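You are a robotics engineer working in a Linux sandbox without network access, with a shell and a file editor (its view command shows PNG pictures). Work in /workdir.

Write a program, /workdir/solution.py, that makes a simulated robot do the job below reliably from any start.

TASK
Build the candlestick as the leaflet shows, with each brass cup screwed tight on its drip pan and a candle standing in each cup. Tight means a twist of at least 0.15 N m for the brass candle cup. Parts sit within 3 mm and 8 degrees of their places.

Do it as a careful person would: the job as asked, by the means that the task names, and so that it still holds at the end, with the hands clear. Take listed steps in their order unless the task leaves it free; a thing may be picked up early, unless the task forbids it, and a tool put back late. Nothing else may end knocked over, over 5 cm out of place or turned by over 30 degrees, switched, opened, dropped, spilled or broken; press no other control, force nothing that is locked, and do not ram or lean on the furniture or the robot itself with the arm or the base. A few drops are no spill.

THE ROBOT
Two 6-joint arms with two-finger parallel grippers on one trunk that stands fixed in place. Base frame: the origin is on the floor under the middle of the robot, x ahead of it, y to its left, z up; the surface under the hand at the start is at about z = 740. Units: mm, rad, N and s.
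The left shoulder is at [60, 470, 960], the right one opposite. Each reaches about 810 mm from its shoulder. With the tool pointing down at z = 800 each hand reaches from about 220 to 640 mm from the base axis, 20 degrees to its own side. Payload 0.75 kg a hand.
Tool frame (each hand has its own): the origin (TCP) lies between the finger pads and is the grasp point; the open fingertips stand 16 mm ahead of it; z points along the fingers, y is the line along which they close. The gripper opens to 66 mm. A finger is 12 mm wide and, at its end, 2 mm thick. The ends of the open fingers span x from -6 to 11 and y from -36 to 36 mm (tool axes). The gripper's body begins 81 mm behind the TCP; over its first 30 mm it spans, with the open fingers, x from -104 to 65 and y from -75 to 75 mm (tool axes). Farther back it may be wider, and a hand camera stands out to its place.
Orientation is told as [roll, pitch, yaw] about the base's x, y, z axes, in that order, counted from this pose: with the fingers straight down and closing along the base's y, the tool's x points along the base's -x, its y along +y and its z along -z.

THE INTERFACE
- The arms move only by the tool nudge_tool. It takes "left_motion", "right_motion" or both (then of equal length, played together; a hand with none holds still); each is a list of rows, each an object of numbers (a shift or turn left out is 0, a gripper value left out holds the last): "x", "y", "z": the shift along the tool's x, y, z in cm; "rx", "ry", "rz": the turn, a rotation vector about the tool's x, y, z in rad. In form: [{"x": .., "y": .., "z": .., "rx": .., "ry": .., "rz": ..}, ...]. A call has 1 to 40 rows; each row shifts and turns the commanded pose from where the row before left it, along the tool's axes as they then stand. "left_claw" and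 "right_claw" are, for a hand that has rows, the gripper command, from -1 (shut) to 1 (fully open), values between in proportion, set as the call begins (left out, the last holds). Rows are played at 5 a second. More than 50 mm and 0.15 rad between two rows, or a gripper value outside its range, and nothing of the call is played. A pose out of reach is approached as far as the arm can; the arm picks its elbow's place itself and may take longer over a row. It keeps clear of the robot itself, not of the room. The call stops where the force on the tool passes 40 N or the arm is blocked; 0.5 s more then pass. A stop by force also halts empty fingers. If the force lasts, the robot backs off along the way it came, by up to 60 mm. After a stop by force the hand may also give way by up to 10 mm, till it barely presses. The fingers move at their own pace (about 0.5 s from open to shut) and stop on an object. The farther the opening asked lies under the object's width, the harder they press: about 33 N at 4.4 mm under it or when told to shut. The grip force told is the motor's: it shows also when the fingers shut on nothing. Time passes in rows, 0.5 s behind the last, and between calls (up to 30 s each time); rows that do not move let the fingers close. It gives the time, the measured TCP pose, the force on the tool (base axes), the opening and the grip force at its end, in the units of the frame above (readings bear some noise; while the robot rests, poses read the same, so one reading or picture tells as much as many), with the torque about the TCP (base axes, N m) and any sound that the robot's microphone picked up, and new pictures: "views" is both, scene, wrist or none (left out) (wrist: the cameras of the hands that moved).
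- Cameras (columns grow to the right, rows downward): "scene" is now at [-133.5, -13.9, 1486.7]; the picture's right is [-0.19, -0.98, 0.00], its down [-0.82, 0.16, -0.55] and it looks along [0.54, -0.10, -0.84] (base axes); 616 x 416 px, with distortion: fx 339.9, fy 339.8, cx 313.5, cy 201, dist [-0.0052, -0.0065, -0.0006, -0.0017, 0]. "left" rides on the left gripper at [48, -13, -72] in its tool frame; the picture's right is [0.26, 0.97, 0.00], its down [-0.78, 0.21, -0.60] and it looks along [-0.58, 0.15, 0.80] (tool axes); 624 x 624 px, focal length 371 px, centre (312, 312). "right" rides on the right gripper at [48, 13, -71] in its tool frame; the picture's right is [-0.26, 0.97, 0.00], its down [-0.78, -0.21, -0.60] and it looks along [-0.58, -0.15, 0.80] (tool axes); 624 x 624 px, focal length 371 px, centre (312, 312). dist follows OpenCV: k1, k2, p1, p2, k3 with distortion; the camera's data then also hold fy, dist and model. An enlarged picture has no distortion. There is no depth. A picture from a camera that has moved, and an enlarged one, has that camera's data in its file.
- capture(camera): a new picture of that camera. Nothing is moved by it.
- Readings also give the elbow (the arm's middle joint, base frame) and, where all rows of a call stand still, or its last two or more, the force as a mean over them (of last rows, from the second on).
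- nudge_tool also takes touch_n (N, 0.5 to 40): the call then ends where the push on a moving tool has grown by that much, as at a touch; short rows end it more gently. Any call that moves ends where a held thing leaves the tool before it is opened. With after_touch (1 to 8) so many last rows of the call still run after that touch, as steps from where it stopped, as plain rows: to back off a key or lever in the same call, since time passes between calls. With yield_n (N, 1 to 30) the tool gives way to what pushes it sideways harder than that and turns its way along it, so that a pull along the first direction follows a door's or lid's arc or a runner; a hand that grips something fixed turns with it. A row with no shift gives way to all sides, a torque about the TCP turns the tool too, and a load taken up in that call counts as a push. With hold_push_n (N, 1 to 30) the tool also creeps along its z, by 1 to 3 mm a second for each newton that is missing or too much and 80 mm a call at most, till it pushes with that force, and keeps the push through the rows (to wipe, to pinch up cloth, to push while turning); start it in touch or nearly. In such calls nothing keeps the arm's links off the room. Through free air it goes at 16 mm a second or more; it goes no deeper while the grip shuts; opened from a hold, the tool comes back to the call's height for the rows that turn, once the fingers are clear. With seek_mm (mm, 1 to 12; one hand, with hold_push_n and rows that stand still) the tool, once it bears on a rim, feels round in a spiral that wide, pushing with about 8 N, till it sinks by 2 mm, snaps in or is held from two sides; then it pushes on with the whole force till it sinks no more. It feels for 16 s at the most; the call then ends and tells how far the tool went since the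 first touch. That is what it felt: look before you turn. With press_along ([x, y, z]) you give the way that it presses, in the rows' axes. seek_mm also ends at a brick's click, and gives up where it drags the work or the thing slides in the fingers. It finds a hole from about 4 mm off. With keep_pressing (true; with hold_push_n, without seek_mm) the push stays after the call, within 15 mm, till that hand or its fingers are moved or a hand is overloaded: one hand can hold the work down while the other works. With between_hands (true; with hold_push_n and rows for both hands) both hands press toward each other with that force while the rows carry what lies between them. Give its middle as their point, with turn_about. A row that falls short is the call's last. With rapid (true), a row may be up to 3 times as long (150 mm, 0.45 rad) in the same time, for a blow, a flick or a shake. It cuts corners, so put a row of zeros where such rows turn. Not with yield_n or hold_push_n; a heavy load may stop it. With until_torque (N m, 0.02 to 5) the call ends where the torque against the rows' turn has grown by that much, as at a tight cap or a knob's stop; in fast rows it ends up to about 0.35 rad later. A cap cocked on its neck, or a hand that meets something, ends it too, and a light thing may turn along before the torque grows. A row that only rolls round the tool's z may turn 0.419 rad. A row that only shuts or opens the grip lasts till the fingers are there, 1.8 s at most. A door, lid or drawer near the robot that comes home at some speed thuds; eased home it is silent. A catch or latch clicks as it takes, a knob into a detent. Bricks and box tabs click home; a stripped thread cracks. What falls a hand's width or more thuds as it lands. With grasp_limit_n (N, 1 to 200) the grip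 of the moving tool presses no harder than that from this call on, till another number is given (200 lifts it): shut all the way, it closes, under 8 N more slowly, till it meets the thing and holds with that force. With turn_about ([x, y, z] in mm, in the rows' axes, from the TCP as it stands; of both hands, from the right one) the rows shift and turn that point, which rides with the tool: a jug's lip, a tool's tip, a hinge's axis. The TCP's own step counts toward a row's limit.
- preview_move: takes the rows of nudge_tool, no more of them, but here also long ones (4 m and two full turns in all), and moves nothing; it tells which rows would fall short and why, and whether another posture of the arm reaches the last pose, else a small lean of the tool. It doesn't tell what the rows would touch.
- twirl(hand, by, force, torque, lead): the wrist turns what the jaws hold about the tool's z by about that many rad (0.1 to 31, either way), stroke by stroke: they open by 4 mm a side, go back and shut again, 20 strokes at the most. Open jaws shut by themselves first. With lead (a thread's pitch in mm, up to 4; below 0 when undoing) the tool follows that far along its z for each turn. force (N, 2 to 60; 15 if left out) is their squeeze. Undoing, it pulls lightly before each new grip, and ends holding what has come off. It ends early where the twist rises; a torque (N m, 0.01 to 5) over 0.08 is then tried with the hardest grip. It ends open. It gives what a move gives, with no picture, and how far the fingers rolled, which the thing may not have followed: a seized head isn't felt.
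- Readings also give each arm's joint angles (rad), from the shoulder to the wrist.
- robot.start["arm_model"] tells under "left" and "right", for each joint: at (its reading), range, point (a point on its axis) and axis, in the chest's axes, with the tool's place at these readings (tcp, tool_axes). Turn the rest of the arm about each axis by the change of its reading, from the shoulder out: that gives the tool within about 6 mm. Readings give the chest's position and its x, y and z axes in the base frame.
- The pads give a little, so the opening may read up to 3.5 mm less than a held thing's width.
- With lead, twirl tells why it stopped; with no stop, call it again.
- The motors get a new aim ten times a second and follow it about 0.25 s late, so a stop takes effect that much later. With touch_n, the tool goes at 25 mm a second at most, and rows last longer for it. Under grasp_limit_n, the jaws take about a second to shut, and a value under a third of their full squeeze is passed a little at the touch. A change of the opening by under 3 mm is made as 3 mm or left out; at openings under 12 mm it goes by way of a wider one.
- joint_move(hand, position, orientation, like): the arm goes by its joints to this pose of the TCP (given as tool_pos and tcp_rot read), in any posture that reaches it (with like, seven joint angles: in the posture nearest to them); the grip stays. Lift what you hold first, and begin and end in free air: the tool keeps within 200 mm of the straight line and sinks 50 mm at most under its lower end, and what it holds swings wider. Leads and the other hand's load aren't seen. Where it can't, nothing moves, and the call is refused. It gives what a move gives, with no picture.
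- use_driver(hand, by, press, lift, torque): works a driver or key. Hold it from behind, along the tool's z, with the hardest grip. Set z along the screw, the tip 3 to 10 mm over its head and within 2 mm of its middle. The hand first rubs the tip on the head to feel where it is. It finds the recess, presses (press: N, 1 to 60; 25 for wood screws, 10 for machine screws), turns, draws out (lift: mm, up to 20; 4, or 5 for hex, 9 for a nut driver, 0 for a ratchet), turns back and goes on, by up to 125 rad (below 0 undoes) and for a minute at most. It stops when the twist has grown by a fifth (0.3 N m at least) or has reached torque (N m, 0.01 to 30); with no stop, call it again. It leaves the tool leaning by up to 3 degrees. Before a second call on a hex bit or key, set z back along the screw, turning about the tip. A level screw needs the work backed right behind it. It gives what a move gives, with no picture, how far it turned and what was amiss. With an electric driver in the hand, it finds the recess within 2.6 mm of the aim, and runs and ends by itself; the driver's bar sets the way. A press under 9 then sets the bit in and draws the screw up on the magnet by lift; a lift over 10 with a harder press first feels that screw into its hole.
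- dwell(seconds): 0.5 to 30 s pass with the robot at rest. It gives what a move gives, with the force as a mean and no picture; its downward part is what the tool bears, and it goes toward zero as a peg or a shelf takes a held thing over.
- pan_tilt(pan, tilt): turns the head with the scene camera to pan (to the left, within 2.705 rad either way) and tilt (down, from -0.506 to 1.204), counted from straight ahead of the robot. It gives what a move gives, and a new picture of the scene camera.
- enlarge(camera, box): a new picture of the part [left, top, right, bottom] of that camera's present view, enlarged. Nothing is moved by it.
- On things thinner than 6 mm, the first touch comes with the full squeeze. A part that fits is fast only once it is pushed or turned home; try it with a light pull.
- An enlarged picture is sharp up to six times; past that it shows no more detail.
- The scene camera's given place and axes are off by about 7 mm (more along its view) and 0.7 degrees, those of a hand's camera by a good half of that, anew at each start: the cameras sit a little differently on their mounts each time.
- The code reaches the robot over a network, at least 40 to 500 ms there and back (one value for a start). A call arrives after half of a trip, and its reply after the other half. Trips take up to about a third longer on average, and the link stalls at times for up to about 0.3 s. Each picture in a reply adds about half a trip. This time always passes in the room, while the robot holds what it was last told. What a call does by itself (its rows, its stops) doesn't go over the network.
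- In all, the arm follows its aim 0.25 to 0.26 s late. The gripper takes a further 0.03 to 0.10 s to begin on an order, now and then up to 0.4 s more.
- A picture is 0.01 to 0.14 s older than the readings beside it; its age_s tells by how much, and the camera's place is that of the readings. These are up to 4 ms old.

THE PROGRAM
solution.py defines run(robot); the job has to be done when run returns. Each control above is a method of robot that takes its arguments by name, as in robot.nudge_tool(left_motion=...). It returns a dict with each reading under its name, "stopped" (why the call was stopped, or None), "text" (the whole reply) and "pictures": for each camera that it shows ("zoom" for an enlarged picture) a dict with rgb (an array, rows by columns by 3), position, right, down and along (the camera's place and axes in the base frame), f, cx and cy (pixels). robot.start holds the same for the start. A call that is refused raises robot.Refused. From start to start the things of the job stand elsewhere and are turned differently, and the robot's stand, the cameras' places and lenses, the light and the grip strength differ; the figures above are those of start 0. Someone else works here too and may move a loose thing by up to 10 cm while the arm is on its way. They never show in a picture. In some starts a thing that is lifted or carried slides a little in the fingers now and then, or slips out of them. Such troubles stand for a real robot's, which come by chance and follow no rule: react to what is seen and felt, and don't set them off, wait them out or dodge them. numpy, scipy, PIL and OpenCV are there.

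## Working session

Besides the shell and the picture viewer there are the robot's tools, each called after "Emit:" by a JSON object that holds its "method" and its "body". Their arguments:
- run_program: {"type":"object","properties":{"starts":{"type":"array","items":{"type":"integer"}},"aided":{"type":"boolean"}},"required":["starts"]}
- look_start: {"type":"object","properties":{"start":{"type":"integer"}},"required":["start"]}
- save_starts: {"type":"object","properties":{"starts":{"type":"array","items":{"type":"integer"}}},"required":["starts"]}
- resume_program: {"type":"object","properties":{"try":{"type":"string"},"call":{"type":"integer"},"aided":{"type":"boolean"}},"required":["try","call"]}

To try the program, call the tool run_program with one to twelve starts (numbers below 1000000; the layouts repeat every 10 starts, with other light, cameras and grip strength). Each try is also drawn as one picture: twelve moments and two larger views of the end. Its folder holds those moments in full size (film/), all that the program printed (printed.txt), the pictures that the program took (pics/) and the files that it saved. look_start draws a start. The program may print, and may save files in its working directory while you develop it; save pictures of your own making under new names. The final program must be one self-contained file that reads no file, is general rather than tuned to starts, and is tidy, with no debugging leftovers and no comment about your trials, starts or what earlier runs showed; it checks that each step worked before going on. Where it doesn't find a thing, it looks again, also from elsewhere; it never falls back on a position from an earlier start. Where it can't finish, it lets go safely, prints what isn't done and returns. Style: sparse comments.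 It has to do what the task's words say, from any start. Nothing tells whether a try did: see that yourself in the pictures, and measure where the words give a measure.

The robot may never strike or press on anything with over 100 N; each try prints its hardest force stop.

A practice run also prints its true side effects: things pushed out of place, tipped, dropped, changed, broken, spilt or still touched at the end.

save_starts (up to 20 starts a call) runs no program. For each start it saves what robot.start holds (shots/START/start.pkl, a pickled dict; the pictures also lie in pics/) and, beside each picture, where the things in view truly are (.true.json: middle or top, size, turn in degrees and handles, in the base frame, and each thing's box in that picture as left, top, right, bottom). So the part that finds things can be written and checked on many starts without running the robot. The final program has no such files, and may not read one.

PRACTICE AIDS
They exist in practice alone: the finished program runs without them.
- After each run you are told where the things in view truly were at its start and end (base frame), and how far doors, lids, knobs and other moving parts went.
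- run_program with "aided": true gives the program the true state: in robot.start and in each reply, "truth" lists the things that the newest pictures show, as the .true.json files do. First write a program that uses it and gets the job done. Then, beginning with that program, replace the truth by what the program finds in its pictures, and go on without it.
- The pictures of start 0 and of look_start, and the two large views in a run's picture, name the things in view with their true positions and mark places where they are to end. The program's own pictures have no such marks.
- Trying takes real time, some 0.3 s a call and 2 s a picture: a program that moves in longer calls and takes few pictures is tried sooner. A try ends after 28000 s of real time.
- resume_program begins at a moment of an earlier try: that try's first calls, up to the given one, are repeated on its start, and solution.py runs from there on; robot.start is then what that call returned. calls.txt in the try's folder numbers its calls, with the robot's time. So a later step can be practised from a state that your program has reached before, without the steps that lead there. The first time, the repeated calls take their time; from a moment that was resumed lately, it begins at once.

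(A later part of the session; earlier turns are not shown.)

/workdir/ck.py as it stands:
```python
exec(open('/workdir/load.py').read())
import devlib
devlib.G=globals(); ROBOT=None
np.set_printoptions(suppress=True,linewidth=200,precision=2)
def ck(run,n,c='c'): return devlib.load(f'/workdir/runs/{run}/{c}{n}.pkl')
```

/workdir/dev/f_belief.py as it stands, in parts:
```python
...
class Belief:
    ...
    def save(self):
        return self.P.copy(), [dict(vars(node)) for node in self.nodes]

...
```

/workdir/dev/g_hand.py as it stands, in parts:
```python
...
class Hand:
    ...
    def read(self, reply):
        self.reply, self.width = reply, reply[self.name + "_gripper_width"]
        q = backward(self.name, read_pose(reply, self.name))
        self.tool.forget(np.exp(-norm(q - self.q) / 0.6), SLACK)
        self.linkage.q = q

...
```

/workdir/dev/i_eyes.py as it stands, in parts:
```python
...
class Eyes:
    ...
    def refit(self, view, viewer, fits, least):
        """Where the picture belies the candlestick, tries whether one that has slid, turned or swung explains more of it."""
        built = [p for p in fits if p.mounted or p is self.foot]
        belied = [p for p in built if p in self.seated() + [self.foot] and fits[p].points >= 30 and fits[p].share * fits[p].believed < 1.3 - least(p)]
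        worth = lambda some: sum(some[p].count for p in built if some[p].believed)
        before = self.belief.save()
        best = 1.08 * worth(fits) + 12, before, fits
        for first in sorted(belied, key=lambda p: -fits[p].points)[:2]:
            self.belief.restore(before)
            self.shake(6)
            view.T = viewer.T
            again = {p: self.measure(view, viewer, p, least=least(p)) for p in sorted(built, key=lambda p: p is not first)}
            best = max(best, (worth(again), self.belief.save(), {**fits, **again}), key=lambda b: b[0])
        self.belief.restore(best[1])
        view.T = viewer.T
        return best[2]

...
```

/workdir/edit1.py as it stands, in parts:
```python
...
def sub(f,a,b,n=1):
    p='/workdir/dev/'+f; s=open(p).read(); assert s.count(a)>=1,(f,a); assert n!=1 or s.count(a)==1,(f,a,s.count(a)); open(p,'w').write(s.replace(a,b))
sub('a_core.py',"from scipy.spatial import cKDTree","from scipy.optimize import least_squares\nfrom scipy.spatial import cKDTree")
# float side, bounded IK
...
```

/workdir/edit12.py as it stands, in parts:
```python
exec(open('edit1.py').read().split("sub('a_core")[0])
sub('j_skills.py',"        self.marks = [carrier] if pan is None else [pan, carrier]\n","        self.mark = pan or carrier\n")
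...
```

```bash
cd /workdir && cat dev/k_plan.py
```

```text
# ---------------------------------------------------------------- choosing the next move

class Move:
    """A part is taken with a grasp and set down at `goal`, or fitted into `slot`, turned by `goal`."""

    def __init__(self, cost, hand=None, part=None, grasp=None, goal=None, slot=None):
        self.cost, self.hand, self.part, self.grasp, self.goal, self.slot = cost, hand, part, grasp, goal, slot

    def __bool__(self):
        return bool(np.isfinite(self.cost))

    def __lt__(self, other):
        return self.cost < other.cost


NO_MOVE = Move(np.inf)


def reach_of(hand, X):
    return np.linalg.norm(np.asarray(X)[..., :2] - SHOULDER[hand.name][:2], axis=-1)


def placed(T, X):
    """The points X for each of the frames T."""
    return T[:, None, :3, 3] + np.atleast_2d(X)[:, :3] @ T[:, :3, :3].transpose(0, 2, 1)


class Planner(Skills):
    def __init__(self, robot):
        super().__init__(robot)
        self.site, self.reserved, self.unrest = None, {}, 0.0
        self.random = np.random.default_rng(0)

    def loose(self, *kinds):
        return [p for kind in kinds or (LONG, SHORT, CANDLE, BALL, SPACER, PAN, CUP) for p in self.of_kind(kind) if p.known and not p.mounted]

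    def pick_costs(self, hand, part, grasps, spheres=None):
        G, spheres = part.T @ grasps.G, self.beside(part) if spheres is None else spheres
        cost = rate(hand, G, grasps, spheres, hover_over(part.kind, G, part.T), lifting=False)
        slide = overload(hand, G, grasps) * np.isfinite(cost)
        if slide.any():
            way, free = slideway(hand, part, spheres)
            slid = frames(G[:, :3, 3] + np.minimum(slide, free)[:, None] * way, G[:, :3, :3])
            cost = np.where(slide > 0, np.maximum(cost, rate(hand, slid, grasps, spheres, 30 * UP, wanted=slide > 0)) + 0.7 + slide / 50, cost)
        return cost + self.unrest * self.random.random(len(cost))

    # -- where the candlestick is to stand

    def planned_spheres(self, site, kind):
        """The candlestick as it will be by the time that the last part of this kind is fetched."""
        last = max(i for i, slot in enumerate(self.slots) if slot.kind is kind) + (kind.count > 1)
        return np.vstack([spheres_at(slot.kind, slot.planned(site)) for slot in self.slots[:last]])

    def track_gap(self, kind, T, site):
        """By how much parts at the frames T keep out of the way of the foot and of the growing candlestick."""
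        X, margin = placed(T, kind.spheres), kind.spheres[:, 3] + (26 if kind is CANDLE else 12)
        built = self.planned_spheres(site, kind)
        way = built[built[:, 2] - built[:, 3] < TABLE + kind.height + 45][::2]
        if not self.slots[0].done:
            way = np.vstack([way, balls(np.linspace(self.foot.T[:3, 3], site[:3, 3], 12), 64)])
        return (flat_gaps(X, way).min(2) - margin).min(1)

    def way_gap(self, kind, T, site):
        """The same, with room for the hand that fetches them."""
        built = self.planned_spheres(site, kind)
        grip = apply(resting(kind, UPRIGHT), UP * (kind.grip[0] + kind.grip[1]))[2]
        access = np.where(built[:, 2] + built[:, 3] > grip + 62, 78, 30 + kind.grip[2] / 2)
        return np.minimum(self.track_gap(kind, T, site), (flat_gaps(placed(T, kind.shape.middle)[:, 0], built) - access).min(1))

    def screwers(self, site):
        """For each cup's place, the hands that can stand upright over it."""
        able = {}
        for slot in self.slots:
            if slot.kind is CUP:
                X = apply(slot.planned(site), UP * (slot.entry + 30.5 + 24))
                G = [frame(X, rot_z(heading(X - SHOULDER[hand.name])) @ DOWNWARD) for hand in self.hands]
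                able[slot] = [hand for hand, T in zip(self.hands, G) if hand.solve(T)[2] > (0.25 if self.slots[0].done else 0.38)]
        return able

    def sites(self):
        """Places and turns for the foot from which every stud is within a hand's reach, the likeliest first."""
        cups = np.array([p.middle for p in self.loose(CUP)]).reshape(-1, 3)
        nearer = [(reach_of(hand, cups) < reach_of(other, cups) + 40).sum() for hand, other in (self.hands, self.hands[::-1])]
        rated = []
        for x, y, turn in grid(range(300, 406, 15), range(-125, 151, 25), np.radians(range(-90, 90, 15))):
            site = frame((x, y, TABLE), rot_z(heading(self.foot.T[:3, 0]) + turn))
            studs = np.array([slot.planned(site)[:3, 3] for slot in self.slots if slot.kind is CUP])
            able = list(self.screwers(site).values())
            if all(able) and studs[:, 0].min() > 240 and self.ground.carries(site[:3, 3], 72):
                strain = sum((np.maximum(reach_of(hand, studs) - 560, 0) ** 2).sum() for hand in self.hands) / 120 ** 2
                handed = sum(max(able.count([hand]) - n, 0) for hand, n in zip(self.hands, nearer))
                blocking = sum(self.way_gap(p.kind, p.T[None], site)[0] < 0 for p in self.loose() if p.kind is not CUP)
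                if gap(self.planned_spheres(site, CANDLE), self.obstacles(self.foot, *self.loose())) > 15:
                    rated.append((strain + 1.2 * handed + blocking + (wrap(turn, np.pi / 2) / 0.6) ** 2, site))
        kept = []
        for _, site in sorted(rated, key=lambda r: r[0]):
            if all(norm((site - K)[:2, 3]) > 40 or abs(wrap(heading(site[:3, 0]) - heading(K[:3, 0]), np.pi)) > 0.5 for K in kept):
                kept.append(site)
        return kept

    def choose_site(self):
        """Takes the site for which the whole job comes out cheapest on paper."""
        best, hits = (np.inf, None), 0
        for site in self.sites()[:24]:
            if hits < 5 and self.drags(site, self.obstacles(self.foot, *self.loose())):
                cost = self.rehearse(site, min(best[0] + 12, 400))
                best, hits = min(best, (cost, site), key=lambda b: b[0]), hits + np.isfinite(cost)
        if best[1] is None:
            raise Trouble("no place is found for the foot from which the job can be done")
        self.site, self.reserved = best[1], {}

    def rehearse(self, site, budget=400.0, standing=False):
        """The cost of the rest of the job, with the moves made only on paper."""
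        saved = [(thing, dict(vars(thing))) for thing in self.parts + self.slots + [self]]
        self.site, self.reserved, total, moved = site, {}, 0.0, []
        self.slots[0].done |= standing
        try:
            while not all(slot.done for slot in self.slots):
                move = self.plan()
                total += move.cost + 3
                moved.append(move.part)
                if total + 3 * sum(not slot.done for slot in self.slots[1:]) > budget or moved.count(move.part) > 5:
                    return np.inf
                part, slot = move.part, move.slot
                if part is self.foot:
                    part.local, slot.done = site, True
                elif slot:
                    part.parent, part.local, part.mounted = slot.carrier.part, slot.local, True
                    slot.part, slot.done = part, True
                else:
                    part.local = rested(part.kind, move.goal)
            return total
        finally:
            for thing, state in saved:
                vars(thing).update(state)

    def drag_way(self, site):
        start = self.foot.T
        goal = site @ frame(R=rot_z(np.pi / 2 * np.round(heading(site[:3, :3].T @ start[:3, 0]) / (np.pi / 2))))
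        return np.array([blend(start, goal, s) for s in np.linspace(0, 1, 9)])

    def drags(self, site, spheres):
        """The ways of sliding the foot to the site, the best first."""
        grasps, way, moves = grasp_sets(FOOT, UPRIGHT)[0], self.drag_way(site), []
        for hand in self.hands:
            G = way[:, None] @ grasps.G
            q = hand.solve(G)
            spare = leeway(q).min(0)
            cost = np.where((spare > 0.02) & (np.abs(np.diff(q, axis=0)).max((0, 2)) < 0.45), 0.1 / (spare + 0.03), np.inf)
            cost += (grasps.table[:, 2] / 60) ** 2 + self.unrest * self.random.random(len(cost))
            cost[(grasps.table[:, 2] < 90) & bool(self.slots[1].part)] = np.inf
            for step in (0, 8, 4, 2, 6):
                hover = hover_over(FOOT, G[step], way[step]) * (step in (0, 8))
                cost += 0.2 * rate(hand, G[step], grasps, spheres, hover, wanted=np.isfinite(cost))
            moves += [Move(cost[i], hand, self.foot, grasps[i], way, self.slots[0]) for i in np.flatnonzero(np.isfinite(cost))]
        return sorted(moves)

    # -- clearing the site, standing cups up, bringing parts nearer

    def hands_for(self, part):
        """The hands that may fit the part; a cup has to stand where its hand can take it upright."""
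        if part.kind is not CUP:
            return self.hands
        able = [hands for slot, hands in self.screwers(self.site).items() if slot.part is None]
        cups = sorted(self.loose(CUP), key=lambda p: -p.middle[1])
        for hand, order in zip(self.hands, (cups, cups[::-1])):
            if order.index(part) < able.count([hand]):
                return [hand]
        return [hand for hand in self.hands if any(hand in hands for hands in able)] or self.hands

    def lack(self, part, T, hands, reach):
        """What is still to be done about a part at the frames T before it can be fitted."""
        beyond = np.min([reach_of(hand, placed(T, part.kind.shape.middle)[:, 0]) for hand in hands], 0) - reach
        lack = np.maximum(3.0 * (self.way_gap(part.kind, T, self.site) < 0), np.where(beyond > 0, 3.5 + beyond / 100, 0))
        return np.where(T[:, 2, 2] < -0.7, 12.0, np.where(T[:, 2, 2] < 0.7, 8.0, lack))

    def spots(self, part, rest):
        """Free places on the table, and how crowded each is."""
        kind, spheres = part.kind, self.obstacles(part)
        kept_free = [S for p, (T, S) in self.reserved.items() if p is not part and norm(p.T - T) < 15]
        X = grid(np.arange(235, 680, 18), np.arange(-430, 440, 18), [TABLE])
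        X = X[self.ground.carries(X, 34) & (cKDTree(spheres[:, :2]).query(X[:, :2])[0] > 38)
              & (np.min([reach_of(h, X) for h in self.hands], 0) > 230) & (np.linalg.norm((X - part.middle)[:, :2], axis=1) > 25 * (rest == rest_of(part.T) == UPRIGHT))]
        yaws = np.arange(0, np.pi, np.pi / 8) if kind.symmetry == 2 else np.arange(0, 2 * np.pi, np.pi / 4) if rest == LYING else [0]
        poses = np.array([resting(kind, rest, yaw=yaw) for yaw in yaws])
        X = X[::2 if len(yaws) > 1 else 1, None] * (1, 1, 0)
        T = frames(X + poses[:, :3, 3], poses[:, :3, :3]).reshape(-1, 4, 4)
        S = kind.spheres[::3] if len(kind.spheres) > 12 else kind.spheres
        points, tall = placed(T, S), spheres[:, 2] + spheres[:, 3] > TABLE + 50
        gaps = np.min([cKDTree(spheres[m, :2]).query(points[..., :2])[0] - extra for m, extra in ((~tall, 10), (tall, 18))], 0) - S[:, 3]
        ok = (gaps.min(1) > (14 if kind.symmetry == 2 else 22)) & self.ground.carries(points, 14).all(1)
        for room_needed in kept_free:
            ok &= (flat_gaps(points, room_needed).min(2) - S[:, 3]).min(1) > 0
        return T[ok], 2.5 * np.exp(-gaps.min(1)[ok] / 30) + 0.6 * ~self.ground.carries(T[ok, :3, 3], 65)

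    def relay(self, part, hands, reach, sets, forced=False):
        """The best move that leaves the part better placed on the table."""
        kind, rest_now, best = part.kind, rest_of(part.T), NO_MOVE
        picks = [(hand, grasps, self.pick_costs(hand, part, grasps)) for grasps in grasp_sets(kind, rest_now)[sets] for hand in self.hands]
        picks = [pick for pick in picks if np.isfinite(pick[2]).any()]
        spheres, now = self.obstacles(part), max(self.lack(part, part.T[None], hands, reach)[0], 7.0 * forced)
        for rest in {UPRIGHT: [UPRIGHT], LYING: [UPRIGHT, LYING], UPSIDE_DOWN: [LYING] * bool(kind.side)}[rest_now]:
            if best or not picks:
                break
            T, crowding = self.spots(part, rest)
            lack = self.lack(part, T, hands, reach)
            worth = np.where((lack < now - 0.4) | (rest == LYING), lack + crowding, np.inf) + np.linalg.norm(T[:, :3, 3] - part.T[:3, 3], axis=1) / 500
            worth += np.maximum(np.min([reach_of(hand, T[:, :3, 3]) for hand in hands], 0) - 520, 0) / 100
            if rest == LYING:
                worth += 3 * (self.track_gap(kind, T, self.site) < 0)
            for hand, grasps, first in picks:
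                families = grasps.families(2 * (kind.symmetry == 2))
                wanted = np.isin(families, families[first < first.min() + 1.5 + 3 * (len(families) < 700)])
                tried, hits = np.zeros((0, 4, 4)), 0
                for k in np.argsort(np.where(reach_of(hand, T[:, :3, 3]) < 730, worth, np.inf)):
                    if worth[k] + first.min() >= best.cost or hits > 5 or len(tried) > 90:
                        break
                    if (np.abs(tried - T[k]) * (60, 60, 60, 1)).max((1, 2), initial=0).min(initial=99) < 30:
                        continue
                    tried = np.concatenate([tried, T[k:k + 1]])
                    G = T[k] @ grasps.G
                    cost, i, j = best_pair(first, rate(hand, G, grasps, spheres, hover_over(kind, G, T[k]), wanted=wanted), families)
                    if rest == LYING and np.isfinite(cost):
                        cost += self.erecting_cost(kind, T[k], spheres, hands)
                    if np.isfinite(cost):
                        best, hits = min(best, Move(cost + worth[k], hand, part, grasps[i], G[j] @ inv(grasps.G[i]))), hits + 1
        return best

    def erecting_cost(self, kind, T, spheres, hands):
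        """How well a part that lies at T can be taken for standing it up."""
        grasps = grasp_sets(kind, LYING)[0]
        steep = np.abs(grasps.table[:, 1]) < 60
        return min(rate(h, T @ grasps.G, grasps, spheres, 45 * UP, wanted=steep).min() + 2 * (h not in hands) for h in self.hands)

    def shift(self, part, sets=slice(None)):
        return self.relay(part, self.hands_for(part), 570 if part.kind is CUP else 2000, sets, forced=True)

    def unblock(self, part, tries):
        """Moves a loose part that is in the way of one of the tries: (cost, hand, tool frames, opening)."""
        near, rated = [p for p in self.loose() if p is not part], []
        for cost, hand, G, opening in tries:
            blockers = [p for p in near if room(hand, hand.solve(G), opening, p.spheres).min() < 4]
            rated.append((cost + 3 * len(blockers), blockers, G))
        tried = set()
        for _, blockers, G in sorted(rated, key=lambda r: r[0]):
            self.reserved[part] = part.T, balls(placed(G, [(0, 0, 0), (0, 0, -90), (-70, 0, -120), (0, 0, -170)]).reshape(-1, 3), 85)
            for blocker in blockers if not tried.intersection(blockers) else ():
                move = self.shift(blocker, slice(1)) or self.shift(blocker, slice(1, None))
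                if move:
                    return move
                tried.add(blocker)
        self.reserved.pop(part, None)
        return NO_MOVE

    def free(self, part):
        """Moves a neighbour that keeps the hands from the part."""
        tries, fixed = [], self.obstacles(*self.loose())
        for extra, grasps in enumerate(grasp_sets(part.kind, rest_of(part.T))):
            for hand in self.hands:
                cost = self.pick_costs(hand, part, grasps, fixed)
                for i in np.argsort(cost)[:min(12, np.isfinite(cost).sum())]:
                    G = part.T @ grasps.G[i]
                    slide = overload(hand, G, grasps) * unit((SHOULDER[hand.name] - part.middle) * (1, 1, 0))
                    way = np.array([G, shifted(G, hover_over(part.kind, G, part.T)), shifted(G, 1.2 * slide)])
                    tries.append((cost[i] + 2 * extra, hand, way, grasps.opening))
        return self.unblock(part, tries)

    def improve(self, wants, forced=False):
        """A move for the first of the wants (part, hands, reach) that can be met, by the plainest means."""
        for sets in (slice(1), slice(1, None), None):
            for part, hands, reach in wants:
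                move = self.relay(part, hands, reach, sets, forced) if sets else self.free(part)
                if move:
                    return move
        return NO_MOVE

    def tidy(self):
        """A move towards a clear site with all cups upright, and then the foot's own move."""
        wants = [(p, self.hands_for(p), 570 if p.kind is CUP else 2000) for p in self.loose()]
        wants = [want for want in wants if self.lack(want[0], want[0].T[None], *want[1:])[0] > 0]
        move = self.improve(sorted(wants, key=lambda w: (w[0].kind is CUP) * (1000 * rest_of(w[0].T) + w[0].middle[0])))
        if move or any(self.track_gap(p.kind, p.T[None], self.site)[0] < -5 for p, _, _ in wants):
            return move
        return min(self.drags(self.site, self.obstacles(self.foot)), default=NO_MOVE) or self.unblock(self.foot, [
            (m.cost, m.hand, m.goal[::2] @ m.grasp.G, m.grasp.opening) for m in self.drags(self.site, self.obstacles(self.foot, *self.loose()))[:12]])

    # -- building

    def place_costs(self, hand, slot, grasps, spheres, between):
        lift = {BALL: 36, LONG: 8}.get(slot.kind, 0)
        return rate(hand, slot.T @ frame(UP * lift) @ grasps.G, grasps, spheres, UP * (slot.entry + 24 - lift), between,
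                    np.abs(grasps.table[:, 1]) < (1 if slot.kind is CUP else 46))

    def suited(self, slot):
        """The loose parts for a place; where either hand will do, cups that one hand needs elsewhere are kept back."""
        parts = self.loose(slot.kind)
        either = slot.kind is CUP and len(self.screwers(self.site)[slot]) > 1
        return [p for p in parts if not either or len(self.hands_for(p)) > 1] or parts

    def fitting(self, slots):
        """A move that fills one of these places, or that helps towards it."""
        kind, best, least, able = slots[0].kind, NO_MOVE, np.inf, []
        grasps, suited = grasp_sets(kind, UPRIGHT)[0], {slot: self.suited(slot) for slot in slots}
        parts = [p for p in self.loose(kind) if any(p in some for some in suited.values())]
        picks = [(hand, p, self.pick_costs(hand, p, grasps)) for p in parts if rest_of(p.T) == UPRIGHT for hand in self.hands_for(p)]
        for slot in slots:
            costs = {hand: self.place_costs(hand, slot, grasps, *self.around(slot.T)) for hand in self.hands}
            costs = {hand: cost for hand, cost in costs.items() if np.isfinite(cost).any()}
            able += list(costs)
            for hand, part, first in (pick for pick in picks if pick[0] in costs and pick[1] in suited[slot]):
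                cost, i, j = best_pair(first, costs[hand], grasps.families(kind.symmetry))
                order = slot.T[2, 3] / 12 - reach_of(hand, slot.T[:3, 3]) / 40 + 10 * len(costs) * (kind is CUP) + 0.3 * (hand.name in self.parked)
                if cost + order < least:
                    on_axis = frame(hand.flange.local[:3, 3] * (1, 1, 0) * (kind is CUP))
                    best = Move(cost, hand, part, grasps[i]._replace(G=grasps.G[i] @ on_axis), (grasps.G[j] @ inv(grasps.G[i]))[:3, :3], slot)
                    least = cost + order
        if best:
            return best
        wants = [(p, [hand for hand in self.hands_for(p) if hand in able], 540) for p in parts]
        wants = [want for want in wants if want[1]]
        return self.improve(wants) or self.improve(wants, forced=True) or self.clear_slot(slots, grasps)

    def clear_slot(self, slots, grasps):
        """Moves a loose part that keeps the hands from the candlestick."""
        tries = []
        for slot in slots:
            for hand in self.hands:
                cost = self.place_costs(hand, slot, grasps, *self.around(slot.T, *self.loose()))
                tries += [(cost[i], hand, slot.T @ grasps.G[i:i + 1], grasps.opening) for i in np.argsort(cost)[:min(8, np.isfinite(cost).sum())]]
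        return self.unblock(self.foot, tries)

    def plan(self):
        for part in self.loose():
            if part.perched:
                return self.shift(part) or self.free(part)
        open_slots = [slot for slot in self.slots if not slot.done]
        like = [slot for slot in open_slots if slot.kind is open_slots[0].kind]
        if like[0].kind is FOOT:
            return self.tidy()
        return self.fitting([slot for slot in like if slot is not self.top_cup] or like)
```

```bash
cd /workdir && cat dev/l_job.py; cat rp5.py
```

```text
# ---------------------------------------------------------------- the job

class Job(Planner):
    def __init__(self, robot):
        super().__init__(robot)
        self.inspected, self.dragged, self.squarings, self.square = set(), 0, 0, False

    def begin(self):
        for hand in self.hands:
            lifted = hand.line(hand.q, raised(hand, hand.T, 1050))
            hand.follow(np.vstack([lifted, hand.solve(self.parking(hand))]))
            self.parked.add(hand.name)
        self.map_table()
        for hand in self.hands:
            self.calibrate(hand)

    def calibrate(self, hand):
        side, checks = np.sign(SHOULDER[hand.name][1]), 0
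        for x, y, turn, lean in ((400, 130, 0.0, 0.0), (420, 280, 1.3, -0.35), (400, 200, -1.5, -0.4)):
            X = np.array([x, side * y, 985.0])
            goal = frame(X, rot_z(heading(X - SHOULDER[hand.name]) + side * turn) @ rot_y(lean) @ DOWNWARD)
            self.travel(hand, raised(hand, goal, 985), 44, look=True)
            checks += self.check_fingers(hand, self.picture(hand))
            self.look(hand)
        if not checks:
            raise Trouble("the %s camera does not see its fingers" % hand.name)

    # -- finding what is lost

    def survey(self):
        """Checks the loose parts with the scene camera, and looks for the lost ones."""
        for hand in self.hands:
            self.park(hand)
        view, before, armed = self.overview(), self.foot.T, bool(self.slots[2].part)
        colours = Colours(view)
        if armed:
            self.find_candlestick(view, colours)
        for part in self.loose() + [self.foot] * (self.foot.known and not armed):
            fit = self.measure(view, self.scene, part, least=0.4)
            part.known = fit.points < 25 or fit.share > 0.25
        self.adopt(view, self.scene, True, colours=colours)
        if not armed:
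            self.keep_turn(before)
        for slot in self.slots[-5:]:
            if slot.done and self.foot.known:
                slot.done = self.measure(view, self.scene, slot.part, least=0.4).share > 0.25 or slot in self.inspected
        self.doubtful = False

    def peer(self, X, turn=0.0, hand=None):
        """Brings a hand's camera over the point; gives that hand."""
        hand = hand or min(self.hands, key=lambda h: reach_of(h, X))
        az = heading(X - SHOULDER[hand.name]) + turn
        above = frame(X * (1, 1, 0) - 80 * flat(az) + UP * TABLE, rot_z(az) @ DOWNWARD)
        self.travel(hand, raised(hand, above, 1010 if self.slots[-5].part else 960), 66, look=True)
        return hand

    def search(self):
        last = [p.middle for p in self.lost() if p.T[2, 3] > 0]
        self.survey()
        places = [(X, turn) for turn in (0, 1.2) for X in last] + [(self.foot.middle, turn) for turn in (-1.2, 1.2) if self.foot.known]
        places += [(X, 0) for X in grid((620, 460, 300), (-330, -110, 110, 330), [TABLE])]
        for wary in (True, False):
            for X, turn in places:
                if self.lost():
                    hand = self.peer(X, turn)
                    self.look(hand)
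                    self.adopt(self.view, hand.camera, True, np.clip([X[:2] - 220, X[:2] + 220], *BENCH), wary=wary)
        if self.lost():
            self.missed.clear()
            self.unrest += 5
            raise Trouble("the %s is not found" % self.lost()[0].kind.name)
        if self.site is None:
            for hand in self.hands:
                self.park(hand)
            self.map_table()

    # -- working through the leaflet

    def foot_stands(self, hand):
        """Sees from above that the post is still where it was, before the hand comes down beside it."""
        expected = self.foot.middle
        if not self.look_for(self.peer(expected, hand=hand), self.foot):
            self.lose(self.foot, "is not where it was")
        return norm(self.foot.middle - expected) < 8

    def drag(self, hand, way):
        path = [hand.q]
        for T in way[1:]:
            path.extend(hand.line(path[-1], T @ inv(self.foot.local)))
        hand.follow(path, 0.3, free=False)
        for _ in range(3):
            miss = (way[-1] - self.foot.T)[:3, 3] * (1, 1, 0)
            if norm(miss) > 4:
                hand.step(hand.posture(shifted(hand.T, miss), hand.q) - hand.q)
        self.dragged, self.post_felt = self.dragged + 1, True
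        self.leave(hand)

    def check_site(self):
        """Decides whether the foot stays where it stands; only a grip on its post tells well how it is turned."""
        foot_slot = self.slots[0]
        if self.slots[2].part:
            self.site = self.foot.T
        elif self.site is None or foot_slot.done and norm((self.foot.T - self.site)[:2, 3]) > 15:
            foot_slot.done = False
            self.choose_site()
        elif not self.post_felt and self.dragged < 6:
            foot_slot.done = False
        elif not foot_slot.done:
            self.keep_turn(self.site)
            able = all(self.screwers(self.foot.T).values())
            if able and (self.dragged > 2 or self.rehearse(self.foot.T, standing=True) < np.inf):
                self.site, foot_slot.done = self.foot.T, True
            elif norm((self.foot.T - self.site)[:2, 3]) < 10:
                self.choose_site()

    def inspect(self, slot):
        """Looks closely at a part that may not sit in its place, and finishes it or gives it up as loose."""
        part = slot.part
        self.inspected.add(slot)
        for turn in (0.0, 0.9, -0.9):
            part.loosen(variances(0.5, 0.5, 2, 0.02, 0.02, 0))
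            hand = self.peer(part.middle, turn)
            if self.look(hand, part):
                break
        else:
            self.check_candlestick()
            self.lose(slot.unmount(), "is not on the candlestick")
        if part.kind is CUP and rest_of(part.T) == UPRIGHT and norm(slot.offset(part)[:2]) < 9:
            hand = min(self.screwers(self.foot.T)[slot] or self.hands, key=lambda h: reach_of(h, part.middle))
            over = apply(part.T, UP * (CUP.height + 32))
            self.travel(hand, frame(over, rot_z(heading(over - SHOULDER[hand.name])) @ DOWNWARD), 40)
            self.tighten(hand, slot)
        elif slot.seated():
            slot.done = True
        else:
            slot.unmount()

    def carry_out(self, move):
        hand, part, slot = move.hand, move.part, move.slot
        if part is self.foot and not self.foot_stands(hand) or not self.pick(hand, part, move.grasp):
            self.unrest += 0.3
            return
        if part is self.foot:
            self.drag(hand, move.goal)
        elif slot is None:
            self.set_down(hand, move.goal)
        else:
            try:
                (self.screw_on if part.kind is CUP else self.fit_on)(hand, slot, move.goal)
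            finally:
                if not part.known and norm((part.T - slot.T)[:2, 3]) < 45:
                    slot.mount(part)
        self.unrest = 0.0

    def step(self):
        """Does the next piece of work; false when all is done."""
        for hand in self.hands:
            if self.unrest and hand.name not in self.parked:
                self.recover(hand)
        if self.lost() or self.doubtful:
            self.search()
        for slot in self.slots[1:]:
            if slot.part and not slot.done:
                self.inspect(slot)
        if all(slot.done for slot in self.slots):
            self.survey()
            return not all(slot.done for slot in self.slots)
        self.ground.refresh(self.scene.T, np.vstack([NOTHING] + [p.spheres for p in self.loose()]))
        if next(slot for slot in self.slots if not slot.done) is self.top_cup and self.squarings < 4:
            if not self.square or max(abs(self.slots[k].skew()) for k in (2, 4)) > 0.02:
                self.squarings, self.square = self.squarings + 1, False
                self.square_arms()
                self.square, self.unrest = True, 0.0
                return True
        self.check_site()
        move = self.plan()
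        if not move:
            self.site = self.site if self.slots[0].done else None
            self.doubtful = True
            raise Trouble("no way is found to go on")
        self.carry_out(move)
        return True

    def resting_place(self, hand):
        """A place for the held part that the hand reaches well: where it came from, or near to there."""
        part, origin = hand.held, hand.origin
        places = self.spots(part, rest_of(origin))[0]
        if gap(spheres_at(part.kind, origin), self.obstacles(part)) > 0:
            places = np.concatenate([[origin], places])
        away = np.linalg.norm((places - origin)[:, :3, 3], axis=1)
        nearest = np.argsort(away)[:150]
        spins = turns(2, np.radians(ROUND[::2] if part.kind.symmetry != 2 else [0]))
        places = (places[nearest, None] @ frames(np.zeros(3), spins)).reshape(-1, 4, 4)
        cost = rate(hand, places @ inv(part.local), hand.grasp, self.obstacles(part), 30 * UP, lenience=1)
        cost += np.repeat(away[nearest] / 50 + (self.unrest - 1) * self.random.random(len(nearest)), len(spins))
        return places[cost.argmin()] if np.isfinite(cost).any() else origin

    def recover(self, hand):
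        """Frees a hand after a mishap; what it still holds goes back to the table."""
        if hand.held:
            hand.grip(0)
            self.feel_hold(hand)
        if hand.held and (hand.held is self.foot or norm((hand.held.T - hand.origin)[:3, 3]) < 9):
            hand.ease()
            self.leave(hand)
        self.retreat(hand)
        if hand.held:
            self.set_down(hand, self.resting_place(hand))

    def work(self):
        troubles = 0
        for _ in range(130):
            try:
                if not self.step():
                    return
            except Trouble as trouble:
                print("Trying again: %s." % trouble)
                self.unrest, troubles = self.unrest + 1, troubles + 1
                if self.unrest > 9 or troubles > 20:
                    raise

    def finish(self):
        """Sets down what is still held, takes the hands away and tells what is not done."""
        for hand in self.hands:
            for attempt in range(4 * (hand.name not in self.parked and self.ground is not None)):
                try:
                    if hand.held and attempt > 1:
                        hand.sink(np.zeros(3), hand.T[:3, 3] * (1, 1, 0) + UP * (TABLE + 18), 7)
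                        self.let_go(hand)
                    self.recover(hand)
                    self.park(hand)
                    break
                except Exception as trouble:
                    print("While clearing the hands: %s." % trouble)
        missing = [slot.kind.name for slot in self.slots[1:] if not slot.done]
        print("Not done: %s." % ", ".join(missing) if missing else "The candlestick is built.")


def run(robot):
    job = Job(robot)
    try:
        job.begin()
        job.work()
    except Exception as trouble:
        print("Stopping: %s." % trouble)
    job.finish()
exec(open('rp.py').read().split("if __name__")[0])
tiles=[]
om=Eyes.measure
def me(job,view,viewer,part,doubt=None,least=.5,starts=(np.eye(4),)):
    b=part.T; f=om(job,view,viewer,part,doubt,least,starts)
    if part is MARK: print('   ',part.kind.name,'%.2f/%d'%(f.share,f.points),f.believed,'doubt' if doubt is not None else '',(part.T-b)[:3,3].round(1),'tilt',np.degrees(part.T[:2,2]).round(1),'fit tilt',np.degrees((viewer.T@f.T)[:2,2]).round(1))
    return f
Eyes.measure=me
for run,n0 in (('037_start50',842),('037_start56',846),('037_start57',956),('037_start50',943)):
    mt=mounts(run); kind=CANDLE
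    for c,name,X,looks,offs in cases(run,'FIT candle'):
        if looks[0][0]!=n0: continue
        cs=max(int(f[1:-4]) for f in os.listdir(f'runs/{run}') if f[0]=='c' and f.endswith('.pkl') and int(f[1:-4])<=c)
        job=ck(run,cs); fix(job); hand=job.hands[HANDS.index(name)]
        slot=min((s for s in job.slots if s.kind is kind),key=lambda s:norm(s.T[:3,3]-X)); MARK=slot.mark.part
        part=job.loose(kind)[0]; at_pic(job,hand,run,n0,mt)
        R=hand.T[:3,:3]; G=frame(UP*kind.grip[0]-kind.grip[1]*R[:,2],R)
        part.put(hand.tool,inv(G),in_own_axes(inv(G),(1.5,0.3,1.5,0.02,0.04,0.03))); hand.held=part; hand.width=kind.grip[2]-1.5; hand.grasp=Grasp(G,24,kind.grip[2],43,0.03)
        print(run,n0,'prior tilt',np.degrees(MARK.T[:2,2]).round(1)); job.check_hold(hand,MARK); print({p.kind.name[:3]+str(i):(round(f.share,2),f.points,f.believed) for i,(p,f) in enumerate(job.fits.items())})
        v=job.view; img=(255*(v.rgb/255.)**0.7).astype(np.uint8)
        for p,f in job.fits.items():
            line=Outline(v,[(p.kind.shape,f.T)]+overlapping(v,p.kind.shape,f.T,job.bodies(hand.camera,p)),1,5)
            for q in line.uv: cv2.circle(img,(int(q[0]*16),int(q[1]*16)),12,(0,255,0) if f.believed else (255,0,0),-1,cv2.LINE_AA,4)
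        c=np.clip(v.project(MARK.middle).astype(int),130,494); tiles.append(cv2.resize(img[c[1]-130:c[1]+130,c[0]-130:c[0]+130],None,fx=1.5,fy=1.5))
cv2.imwrite('m.png',np.hstack(tiles)[...,::-1])
```

```bash
cd /workdir && cat > edit13.py <<'EOF'
exec(open('edit1.py').read().split("sub('a_core")[0])
sub('i_eyes','''        worth = lambda some: sum(some[p].count for p in built if some[p].believed)
        before = self.belief.save()
        best = 1.08 * worth(fits) + 12, before, fits''','''        sharp = [p for p in built if fits[p].believed and fits[p].points >= 25 and fits[p].share > 0.85]
        worth = lambda some: sum(some[p].count * some[p].share for p in built if some[p].believed)
        before = self.belief.save()
        best = 1.08 * worth(fits) + 12, before, fits''')
sub('i_eyes','''            best = max(best, (worth(again), self.belief.save(), {**fits, **again}), key=lambda b: b[0])
''','''            if all(again[p].believed and again[p].share > fits[p].share - 0.1 for p in sharp):
                best = max(best, (worth(again), self.belief.save(), {**fits, **again}), key=lambda b: b[0])
''')
EOF
python3 edit13.py; cat rp.py | head -60; time python3 rp5.py 2>&1 | cut -c1-200
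```

```text
# replays the looks of recorded line-ups through the present code
exec(open('ck.py').read())
import pickle,os,json,re,sys
M=pickle.load(open('pm.pkl','rb'))
def getpic(p):
    pic=json.load(open(p+'.json')); pic['rgb']=cv2.imread(p+'.png')[...,::-1]; return pic
def mounts(run):
    S=np.loadtxt(f'runs/{run}/steps.txt'); out={}
    caps={int(l.split()[0]) for l in open(f'runs/{run}/calls.txt') if 'capture' in l}
    for s in S:
        n=int(s[0])+1; name=HANDS[int(s[1])]
        if n in caps and n in M[run] and name in M[run][n][0] and name not in out:
            out[name]=inv(forward(name,s[21:27]))@View.of(getpic(M[run][n][0])).T
    if 'right' not in out and run!='037_start50': out['right']=mounts('037_start50')['right']
    return out
def fix(job):
    new=make_slots()
    for s,t in zip(job.slots,new): s.mark=job.slots[new.index(t.mark)] if t.mark else None
def cases(run,word):
    L=open(f'runs/{run}/log.txt',errors='ignore').read().split('\n'); num=lambda l:int(l[1:].split()[0])
    for i,l in enumerate(L):
        if word in l:
            a=i
            while 'PICK' not in L[a]: a-=1
            j=i+1
            while j<len(L) and 'STEP' not in L[j] and ' grip ' not in L[j]: j+=1
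            X=np.array([float(v) for v in re.findall(r'[-\d.]+',l.split(word)[1])][-3:])
            yield num(L[a]),L[a].split('PICK ')[1].split()[0],X,[(num(x),x) for x in L[i:j] if ' look ' in x],[x for x in L[i:j] if 'offset' in x]
def at_pic(job,hand,run,n,mt):
    pic=getpic(M[run][n][0]); q=backward(hand.name,View.of(pic).T@inv(mt[hand.name]))
    hand.tool.forget(np.exp(-norm(q-hand.q)/0.6),SLACK); hand.linkage.q=q
    hand.reply=dict(hand.reply,pictures={hand.name:pic})
if __name__=='__main__':
  for run in sys.argv[1:]:
    mt=mounts(run)
    for c,name,X,looks,offs in cases(run,'SCREW'):
        if name not in mt or not looks or any(n not in M[run] for n,_ in looks): continue
        cs=max(int(f[1:-4]) for f in os.listdir(f'runs/{run}') if f[0]=='c' and f.endswith('.pkl') and int(f[1:-4])<=c)
        job=ck(run,cs); fix(job); hand=job.hands[HANDS.index(name)]
        slot=min((s for s in job.slots if s.kind is CUP),key=lambda s:norm(s.T[:3,3]-X))
        if slot.part or not job.loose(CUP): continue
        part=job.loose(CUP)[0]; G=frame(UP*24)@frame(R=DOWNWARD)@frame((0,0,-6.5))@frame(hand.flange.local[:3,3]*(1,1,0))
        part.put(hand.tool,inv(G),in_own_axes(inv(G),(1.0,0.3,1.0,0.012,0.035,0.03))); hand.held=part; hand.width=26.2; hand.grasp=Grasp(G,24,26.5,43,0.03)
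        s=''
        for k,(n,line) in enumerate(looks):
            at_pic(job,hand,run,n,mt); last=k==len(looks)-1
            if last: job.shake()
            job.check_hold(hand,*([] if last else [slot.mark.part])); f=job.fits.get(slot.mark.part)
            s+=' %d:%.2f%s'%(n,f.share,'' if f.believed else '!') if f else ' -'
            if k==len(looks)-2 and any(o.startswith('[%d '%n) for o in offs): s+=' off %s was %s'%(slot.offset(part).round(1),[o for o in offs if o.startswith('[%d '%n)][-1].split('offset')[1])
        o=job.over_pan(hand,slot)
        print(run[2]+run[-2:],'%.0f'%X[2],s,'OVER',None if o is None else o.round(1),flush=True)
037_start50 842 prior tilt [-0.6  0.3]
    cup 1.00/141 True  [-0.4 -0.3  0.9] tilt [-0.7 -0.2] fit tilt [-0.6 -0.9]
    cup 0.65/155 True  [-0.   0.1  0.7] tilt [-0.4  2.6] fit tilt [-0.6  2.5]
    cup 1.00/138 True  [-0.6 -0.8  1.7] tilt [-0.1 -0.8] fit tilt [-0.1 -1.3]
    cup 0.66/156 False doubt [0. 0. 0.] tilt [-0.5  2.4] fit tilt [-0.7  2.4]
    cup 0.65/157 False doubt [0. 0. 0.] tilt [-0.5  2.4] fit tilt [-0.   2.5]
{'can0': (0.83, 46, True), 'cup1': (0.65, 155, True), 'sho2': (0.95, 40, True), 'lon3': (1.0, 10, False), 'foo4': (1.0, 34, True), 'cup5': (0.0, 0, False), 'pan6': (0.62, 61, True), 'cup7': (0.94, 31,
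037_start56 846 prior tilt [1.1 0.4]
    cup 0.67/149 True  [-1.6  0.  -1. ] tilt [0.5 0.6] fit tilt [-0.1  0.9]
    cup 0.92/146 True  [-1.2 -0.5  1.3] tilt [-0.  -0.5] fit tilt [-0.  -0.7]
    cup 0.71/153 True  [-0.3 -0.1  0.1] tilt [-0.2  2.7] fit tilt [-0.   3.3]
{'can0': (0.94, 33, True), 'cup1': (0.71, 153, True), 'sho2': (1.0, 11, False), 'lon3': (0.0, 0, False), 'foo4': (0.97, 32, True), 'pan5': (0.0, 0, False), 'cup6': (0.95, 73, True), 'pan7': (1.0, 95, 
037_start57 956 prior tilt [0.1 0.4]
    cup 1.00/139 True  [ 0.1 -0.4  0.3] tilt [0.  0.6] fit tilt [0.2 1. ]
    cup 0.69/153 True  [-0.2 -0.   0.7] tilt [ 2.7 -1.2] fit tilt [ 2.2 -1.2]
    cup 0.69/149 False doubt [0. 0. 0.] tilt [ 2.  -1.1] fit tilt [ 1.9 -1.3]
    cup 0.68/148 False doubt [0. 0. 0.] tilt [ 2.  -1.1] fit tilt [ 2.2 -0.9]
{'can0': (0.84, 37, True), 'cup1': (0.69, 153, True), 'sho2': (0.0, 0, False), 'lon3': (0.0, 0, False), 'cup4': (0.91, 116, True), 'foo5': (0.73, 15, False), 'pan6': (0.93, 46, True), 'pan7': (0.69, 1
037_start50 943 prior tilt [-0.2  0.4]
    cup 0.41/153 False  [0. 0. 0.] tilt [-0.2  0.4] fit tilt [-0.8  0.5]
    cup 0.96/142 True  [-0.8 -0.1  0.2] tilt [-0.3  0.3] fit tilt [-0.7  0.5]
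    cup 0.74/148 True  [ 0.6 -0.1  0.3] tilt [-3.9  1.1] fit tilt [-4.2  1.6]
{'can0': (0.88, 51, True), 'cup1': (0.74, 148, True), 'lon2': (0.0, 0, False), 'foo3': (1.0, 23, True), 'pan4': (0.85, 107, True), 'cup5': (0.32, 37, False), 'pan6': (0.83, 23, True)}Traceback (most recent call last):
  File "/workdir/edit13.py", line 2, in <module>
    sub('i_eyes','''        worth = lambda some: sum(some[p].count for p in built if some[p].believed)
    ~~~^^^^^^^^^^^^^^^^^^^^^^^^^^^^^^^^^^^^^^^^^^^^^^^^^^^^^^^^^^^^^^^^^^^^^^^^^^^^^^^^^^^^^^^^^^^^^^^
            before = self.belief.save()
            ^^^^^^^^^^^^^^^^^^^^^^^^^^^
    ...<2 lines>...
            before = self.belief.save()
            ^^^^^^^^^^^^^^^^^^^^^^^^^^^
            best = 1.08 * worth(fits) + 12, before, fits''')
            ^^^^^^^^^^^^^^^^^^^^^^^^^^^^^^^^^^^^^^^^^^^^^^^^
  File "<string>", line 3, in sub
FileNotFoundError: [Errno 2] No such file or directory: '/workdir/dev/i_eyes'

real	0m2.332s
user	0m2.423s
sys	0m0.090s
```

```bash
cd /workdir && sed -i "s/'i_eyes'/'i_eyes.py'/" edit13.py && python3 edit13.py && python3 rp5.py 2>&1 | grep -v '^    cup' | cut -c1-260; sed -n 1,154p dev/f_belief.py
```

```text
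037_start50 842 prior tilt [-0.6  0.3]
{'can0': (0.83, 46, True), 'cup1': (1.0, 141, True), 'sho2': (1.0, 39, True), 'lon3': (0.0, 0, False), 'foo4': (1.0, 33, True), 'cup5': (0.0, 0, False), 'pan6': (0.63, 59, True), 'cup7': (0.94, 33, True), 'pan8': (0.54, 145, False)}
037_start56 846 prior tilt [1.1 0.4]
{'can0': (0.94, 33, True), 'cup1': (0.71, 153, True), 'sho2': (1.0, 11, False), 'lon3': (0.0, 0, False), 'foo4': (0.97, 32, True), 'pan5': (0.0, 0, False), 'cup6': (0.95, 73, True), 'pan7': (1.0, 95, True), 'pan8': (0.77, 99, True)}
037_start57 956 prior tilt [0.1 0.4]
{'can0': (0.84, 37, True), 'cup1': (1.0, 139, True), 'sho2': (0.0, 0, False), 'lon3': (0.0, 0, False), 'cup4': (0.91, 116, True), 'foo5': (1.0, 14, False), 'pan6': (0.89, 44, True), 'pan7': (0.55, 132, False), 'can8': (0.46, 24, False)}
037_start50 943 prior tilt [-0.2  0.4]
{'can0': (0.88, 51, True), 'cup1': (0.96, 142, True), 'lon2': (0.0, 0, False), 'foo3': (1.0, 23, True), 'pan4': (0.69, 108, True), 'cup5': (0.32, 37, False), 'pan6': (0.77, 22, False)}

# ---------------------------------------------------------------- one Kalman filter over hands, cameras and parts

def adjoint(T):
    A = np.kron(np.eye(2), T[:3, :3])
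    A[:3, 3:] = np.cross(T[:3, 3], T[:3, :3].T).T
    return A


def variances(*sigmas):
    return np.diag(np.square(sigmas))


class Belief:
    def __init__(self):
        self.P, self.nodes = np.zeros((0, 0)), []

    def add(self, node, size):
        self.nodes.append(node)
        self.P = np.pad(self.P, (0, size))
        return slice(len(self.P) - size, len(self.P))

    def save(self):
        return self.P.copy(), [dict(vars(node)) for node in self.nodes]

    def restore(self, saved):
        self.P = saved[0].copy()
        for node, state in zip(self.nodes, saved[1]):
            vars(node).update(state)

    def between(self, viewer, node):
        """Frame of the node in the viewer's, its Jacobian and its covariance."""
        T = inv(viewer.T) @ node.T
        A = node.jacobian() - adjoint(inv(T)) @ viewer.jacobian()
        return T, A, A @ self.P @ A.T

    def fuse(self, viewer, node, fit, noise, gate=np.inf):
        T, A, S = self.between(viewer, node)
        gain = np.linalg.inv(np.eye(6) + fit.H @ (S + noise))
        pull = gain @ (fit.H @ untwist(inv(T) @ fit.T) + fit.v)
        if pull @ (S + noise) @ pull > gate:
            return False
        PA = self.P @ A.T
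        for n in self.nodes:
            n.correct(PA[n.at] @ pull)
        self.P -= PA @ gain @ fit.H @ PA.T
        self.P = (self.P + self.P.T) / 2
        return True


class Node:
    """A frame told in its parent's, or in the base frame."""

    def __init__(self, belief, parent, local, cov):
        self.belief, self.at = belief, belief.add(self, 6)
        self.put(parent, local, cov)

    def put(self, parent, local, cov):
        self.parent, self.local = parent, local
        self.belief.P[self.at] = self.belief.P[:, self.at] = 0
        self.loosen(cov)

    def loosen(self, cov):
        self.belief.P[self.at, self.at] += cov

    def forget(self, keep, cov, home=np.eye(4)):
        """Lets an offset that wanders about its home decay towards it."""
        keep = keep * np.ones(6)
        self.local = home @ twist(keep * untwist(inv(home) @ self.local))
        self.belief.P[self.at] *= keep[:, None]
        self.belief.P[:, self.at] *= keep
        self.loosen((1 - keep ** 2) * cov)

    def correct(self, d):
        self.local = self.local @ twist(d)

    @property
    def T(self):
        return self.local if self.parent is None else self.parent.T @ self.local

    def jacobian(self):
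        J = np.zeros((6, len(self.belief.P))) if self.parent is None else adjoint(inv(self.local)) @ self.parent.jacobian()
        J[:, self.at] += np.eye(6)
        return J


class Linkage:
    """An arm whose joints' zeros and whose shoulder lie a little off."""

    def __init__(self, belief, hand):
        self.belief, self.hand, self.at = belief, hand, belief.add(self, 9)
        self.q, self.bias = np.zeros(6), np.zeros(9)
        belief.P[self.at, self.at] = variances(0.02, 0.006, 0.008, 0.05, 0.03, 0.05, 4, 4, 3)

    def correct(self, d):
        self.bias = self.bias + d

    def pose(self, q):
        T = forward(self.hand, q + self.bias[:6])
        T[..., :3, 3] += self.bias[6:]
        return T

    def solve(self, T):
        return backward(self.hand, frames(T[..., :3, 3] - self.bias[6:], T[..., :3, :3])) - self.bias[:6]

    @property
    def T(self):
        return self.pose(self.q)

    def jacobian(self):
        J, T = np.zeros((6, len(self.belief.P))), self.T
        D = inv(T) @ self.pose(self.q + 1e-6 * np.eye(6))
        J[:, self.at] = np.c_[np.c_[D[:, :3, 3], D[:, 2, 1], D[:, 0, 2], D[:, 1, 0]].T / 1e-6, np.r_[T[:3, :3].T, np.zeros((3, 3))]]
        return J


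class Part(Node):
    """A part: on the table (no parent), in a hand, or on the candlestick."""

    def __init__(self, belief, kind):
        super().__init__(belief, None, np.eye(4), np.zeros((6, 6)))
        self.kind, self.known, self.mounted = kind, False, False
        self.turn_known = self.vague = False

    def lay(self, T, shift, turn):
        self.put(None, T, in_own_axes(T, (shift, shift, 0.15, 0.003, 0.003, turn if self.kind.symmetry or rest_of(T) == LYING else 0.003)))
        self.known, self.mounted = True, False

    def turn(self, angle):
        A, P = np.kron(np.eye(2), rot_z(angle)), self.belief.P
        self.local = self.local @ frame(R=rot_z(angle))
        P[self.at] = A.T @ P[self.at]
        P[:, self.at] = P[:, self.at] @ A

    @property
    def spheres(self):
        return spheres_at(self.kind, self.T)

    @property
    def perched(self):
        """Whether a loose part is caught on the candlestick."""
        return self.middle[2] > TABLE + self.kind.height / 2 + 18

    @property
    def middle(self):
        return apply(self.T, self.kind.shape.middle)


def model_noise(view, shape, T):
    """What a fit may be off by, because the shape is known only so well."""
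    sight = T[:3, :3].T @ apply(T, shape.middle)
    error = shape.roughness + 0.3 * norm(sight) / view.f
    depth = np.r_[sight * error / shape.radius, 0, 0, 0]
    return variances(*[error] * 3, *[1.5 * error / shape.radius] * 3) + np.outer(depth, depth)
```

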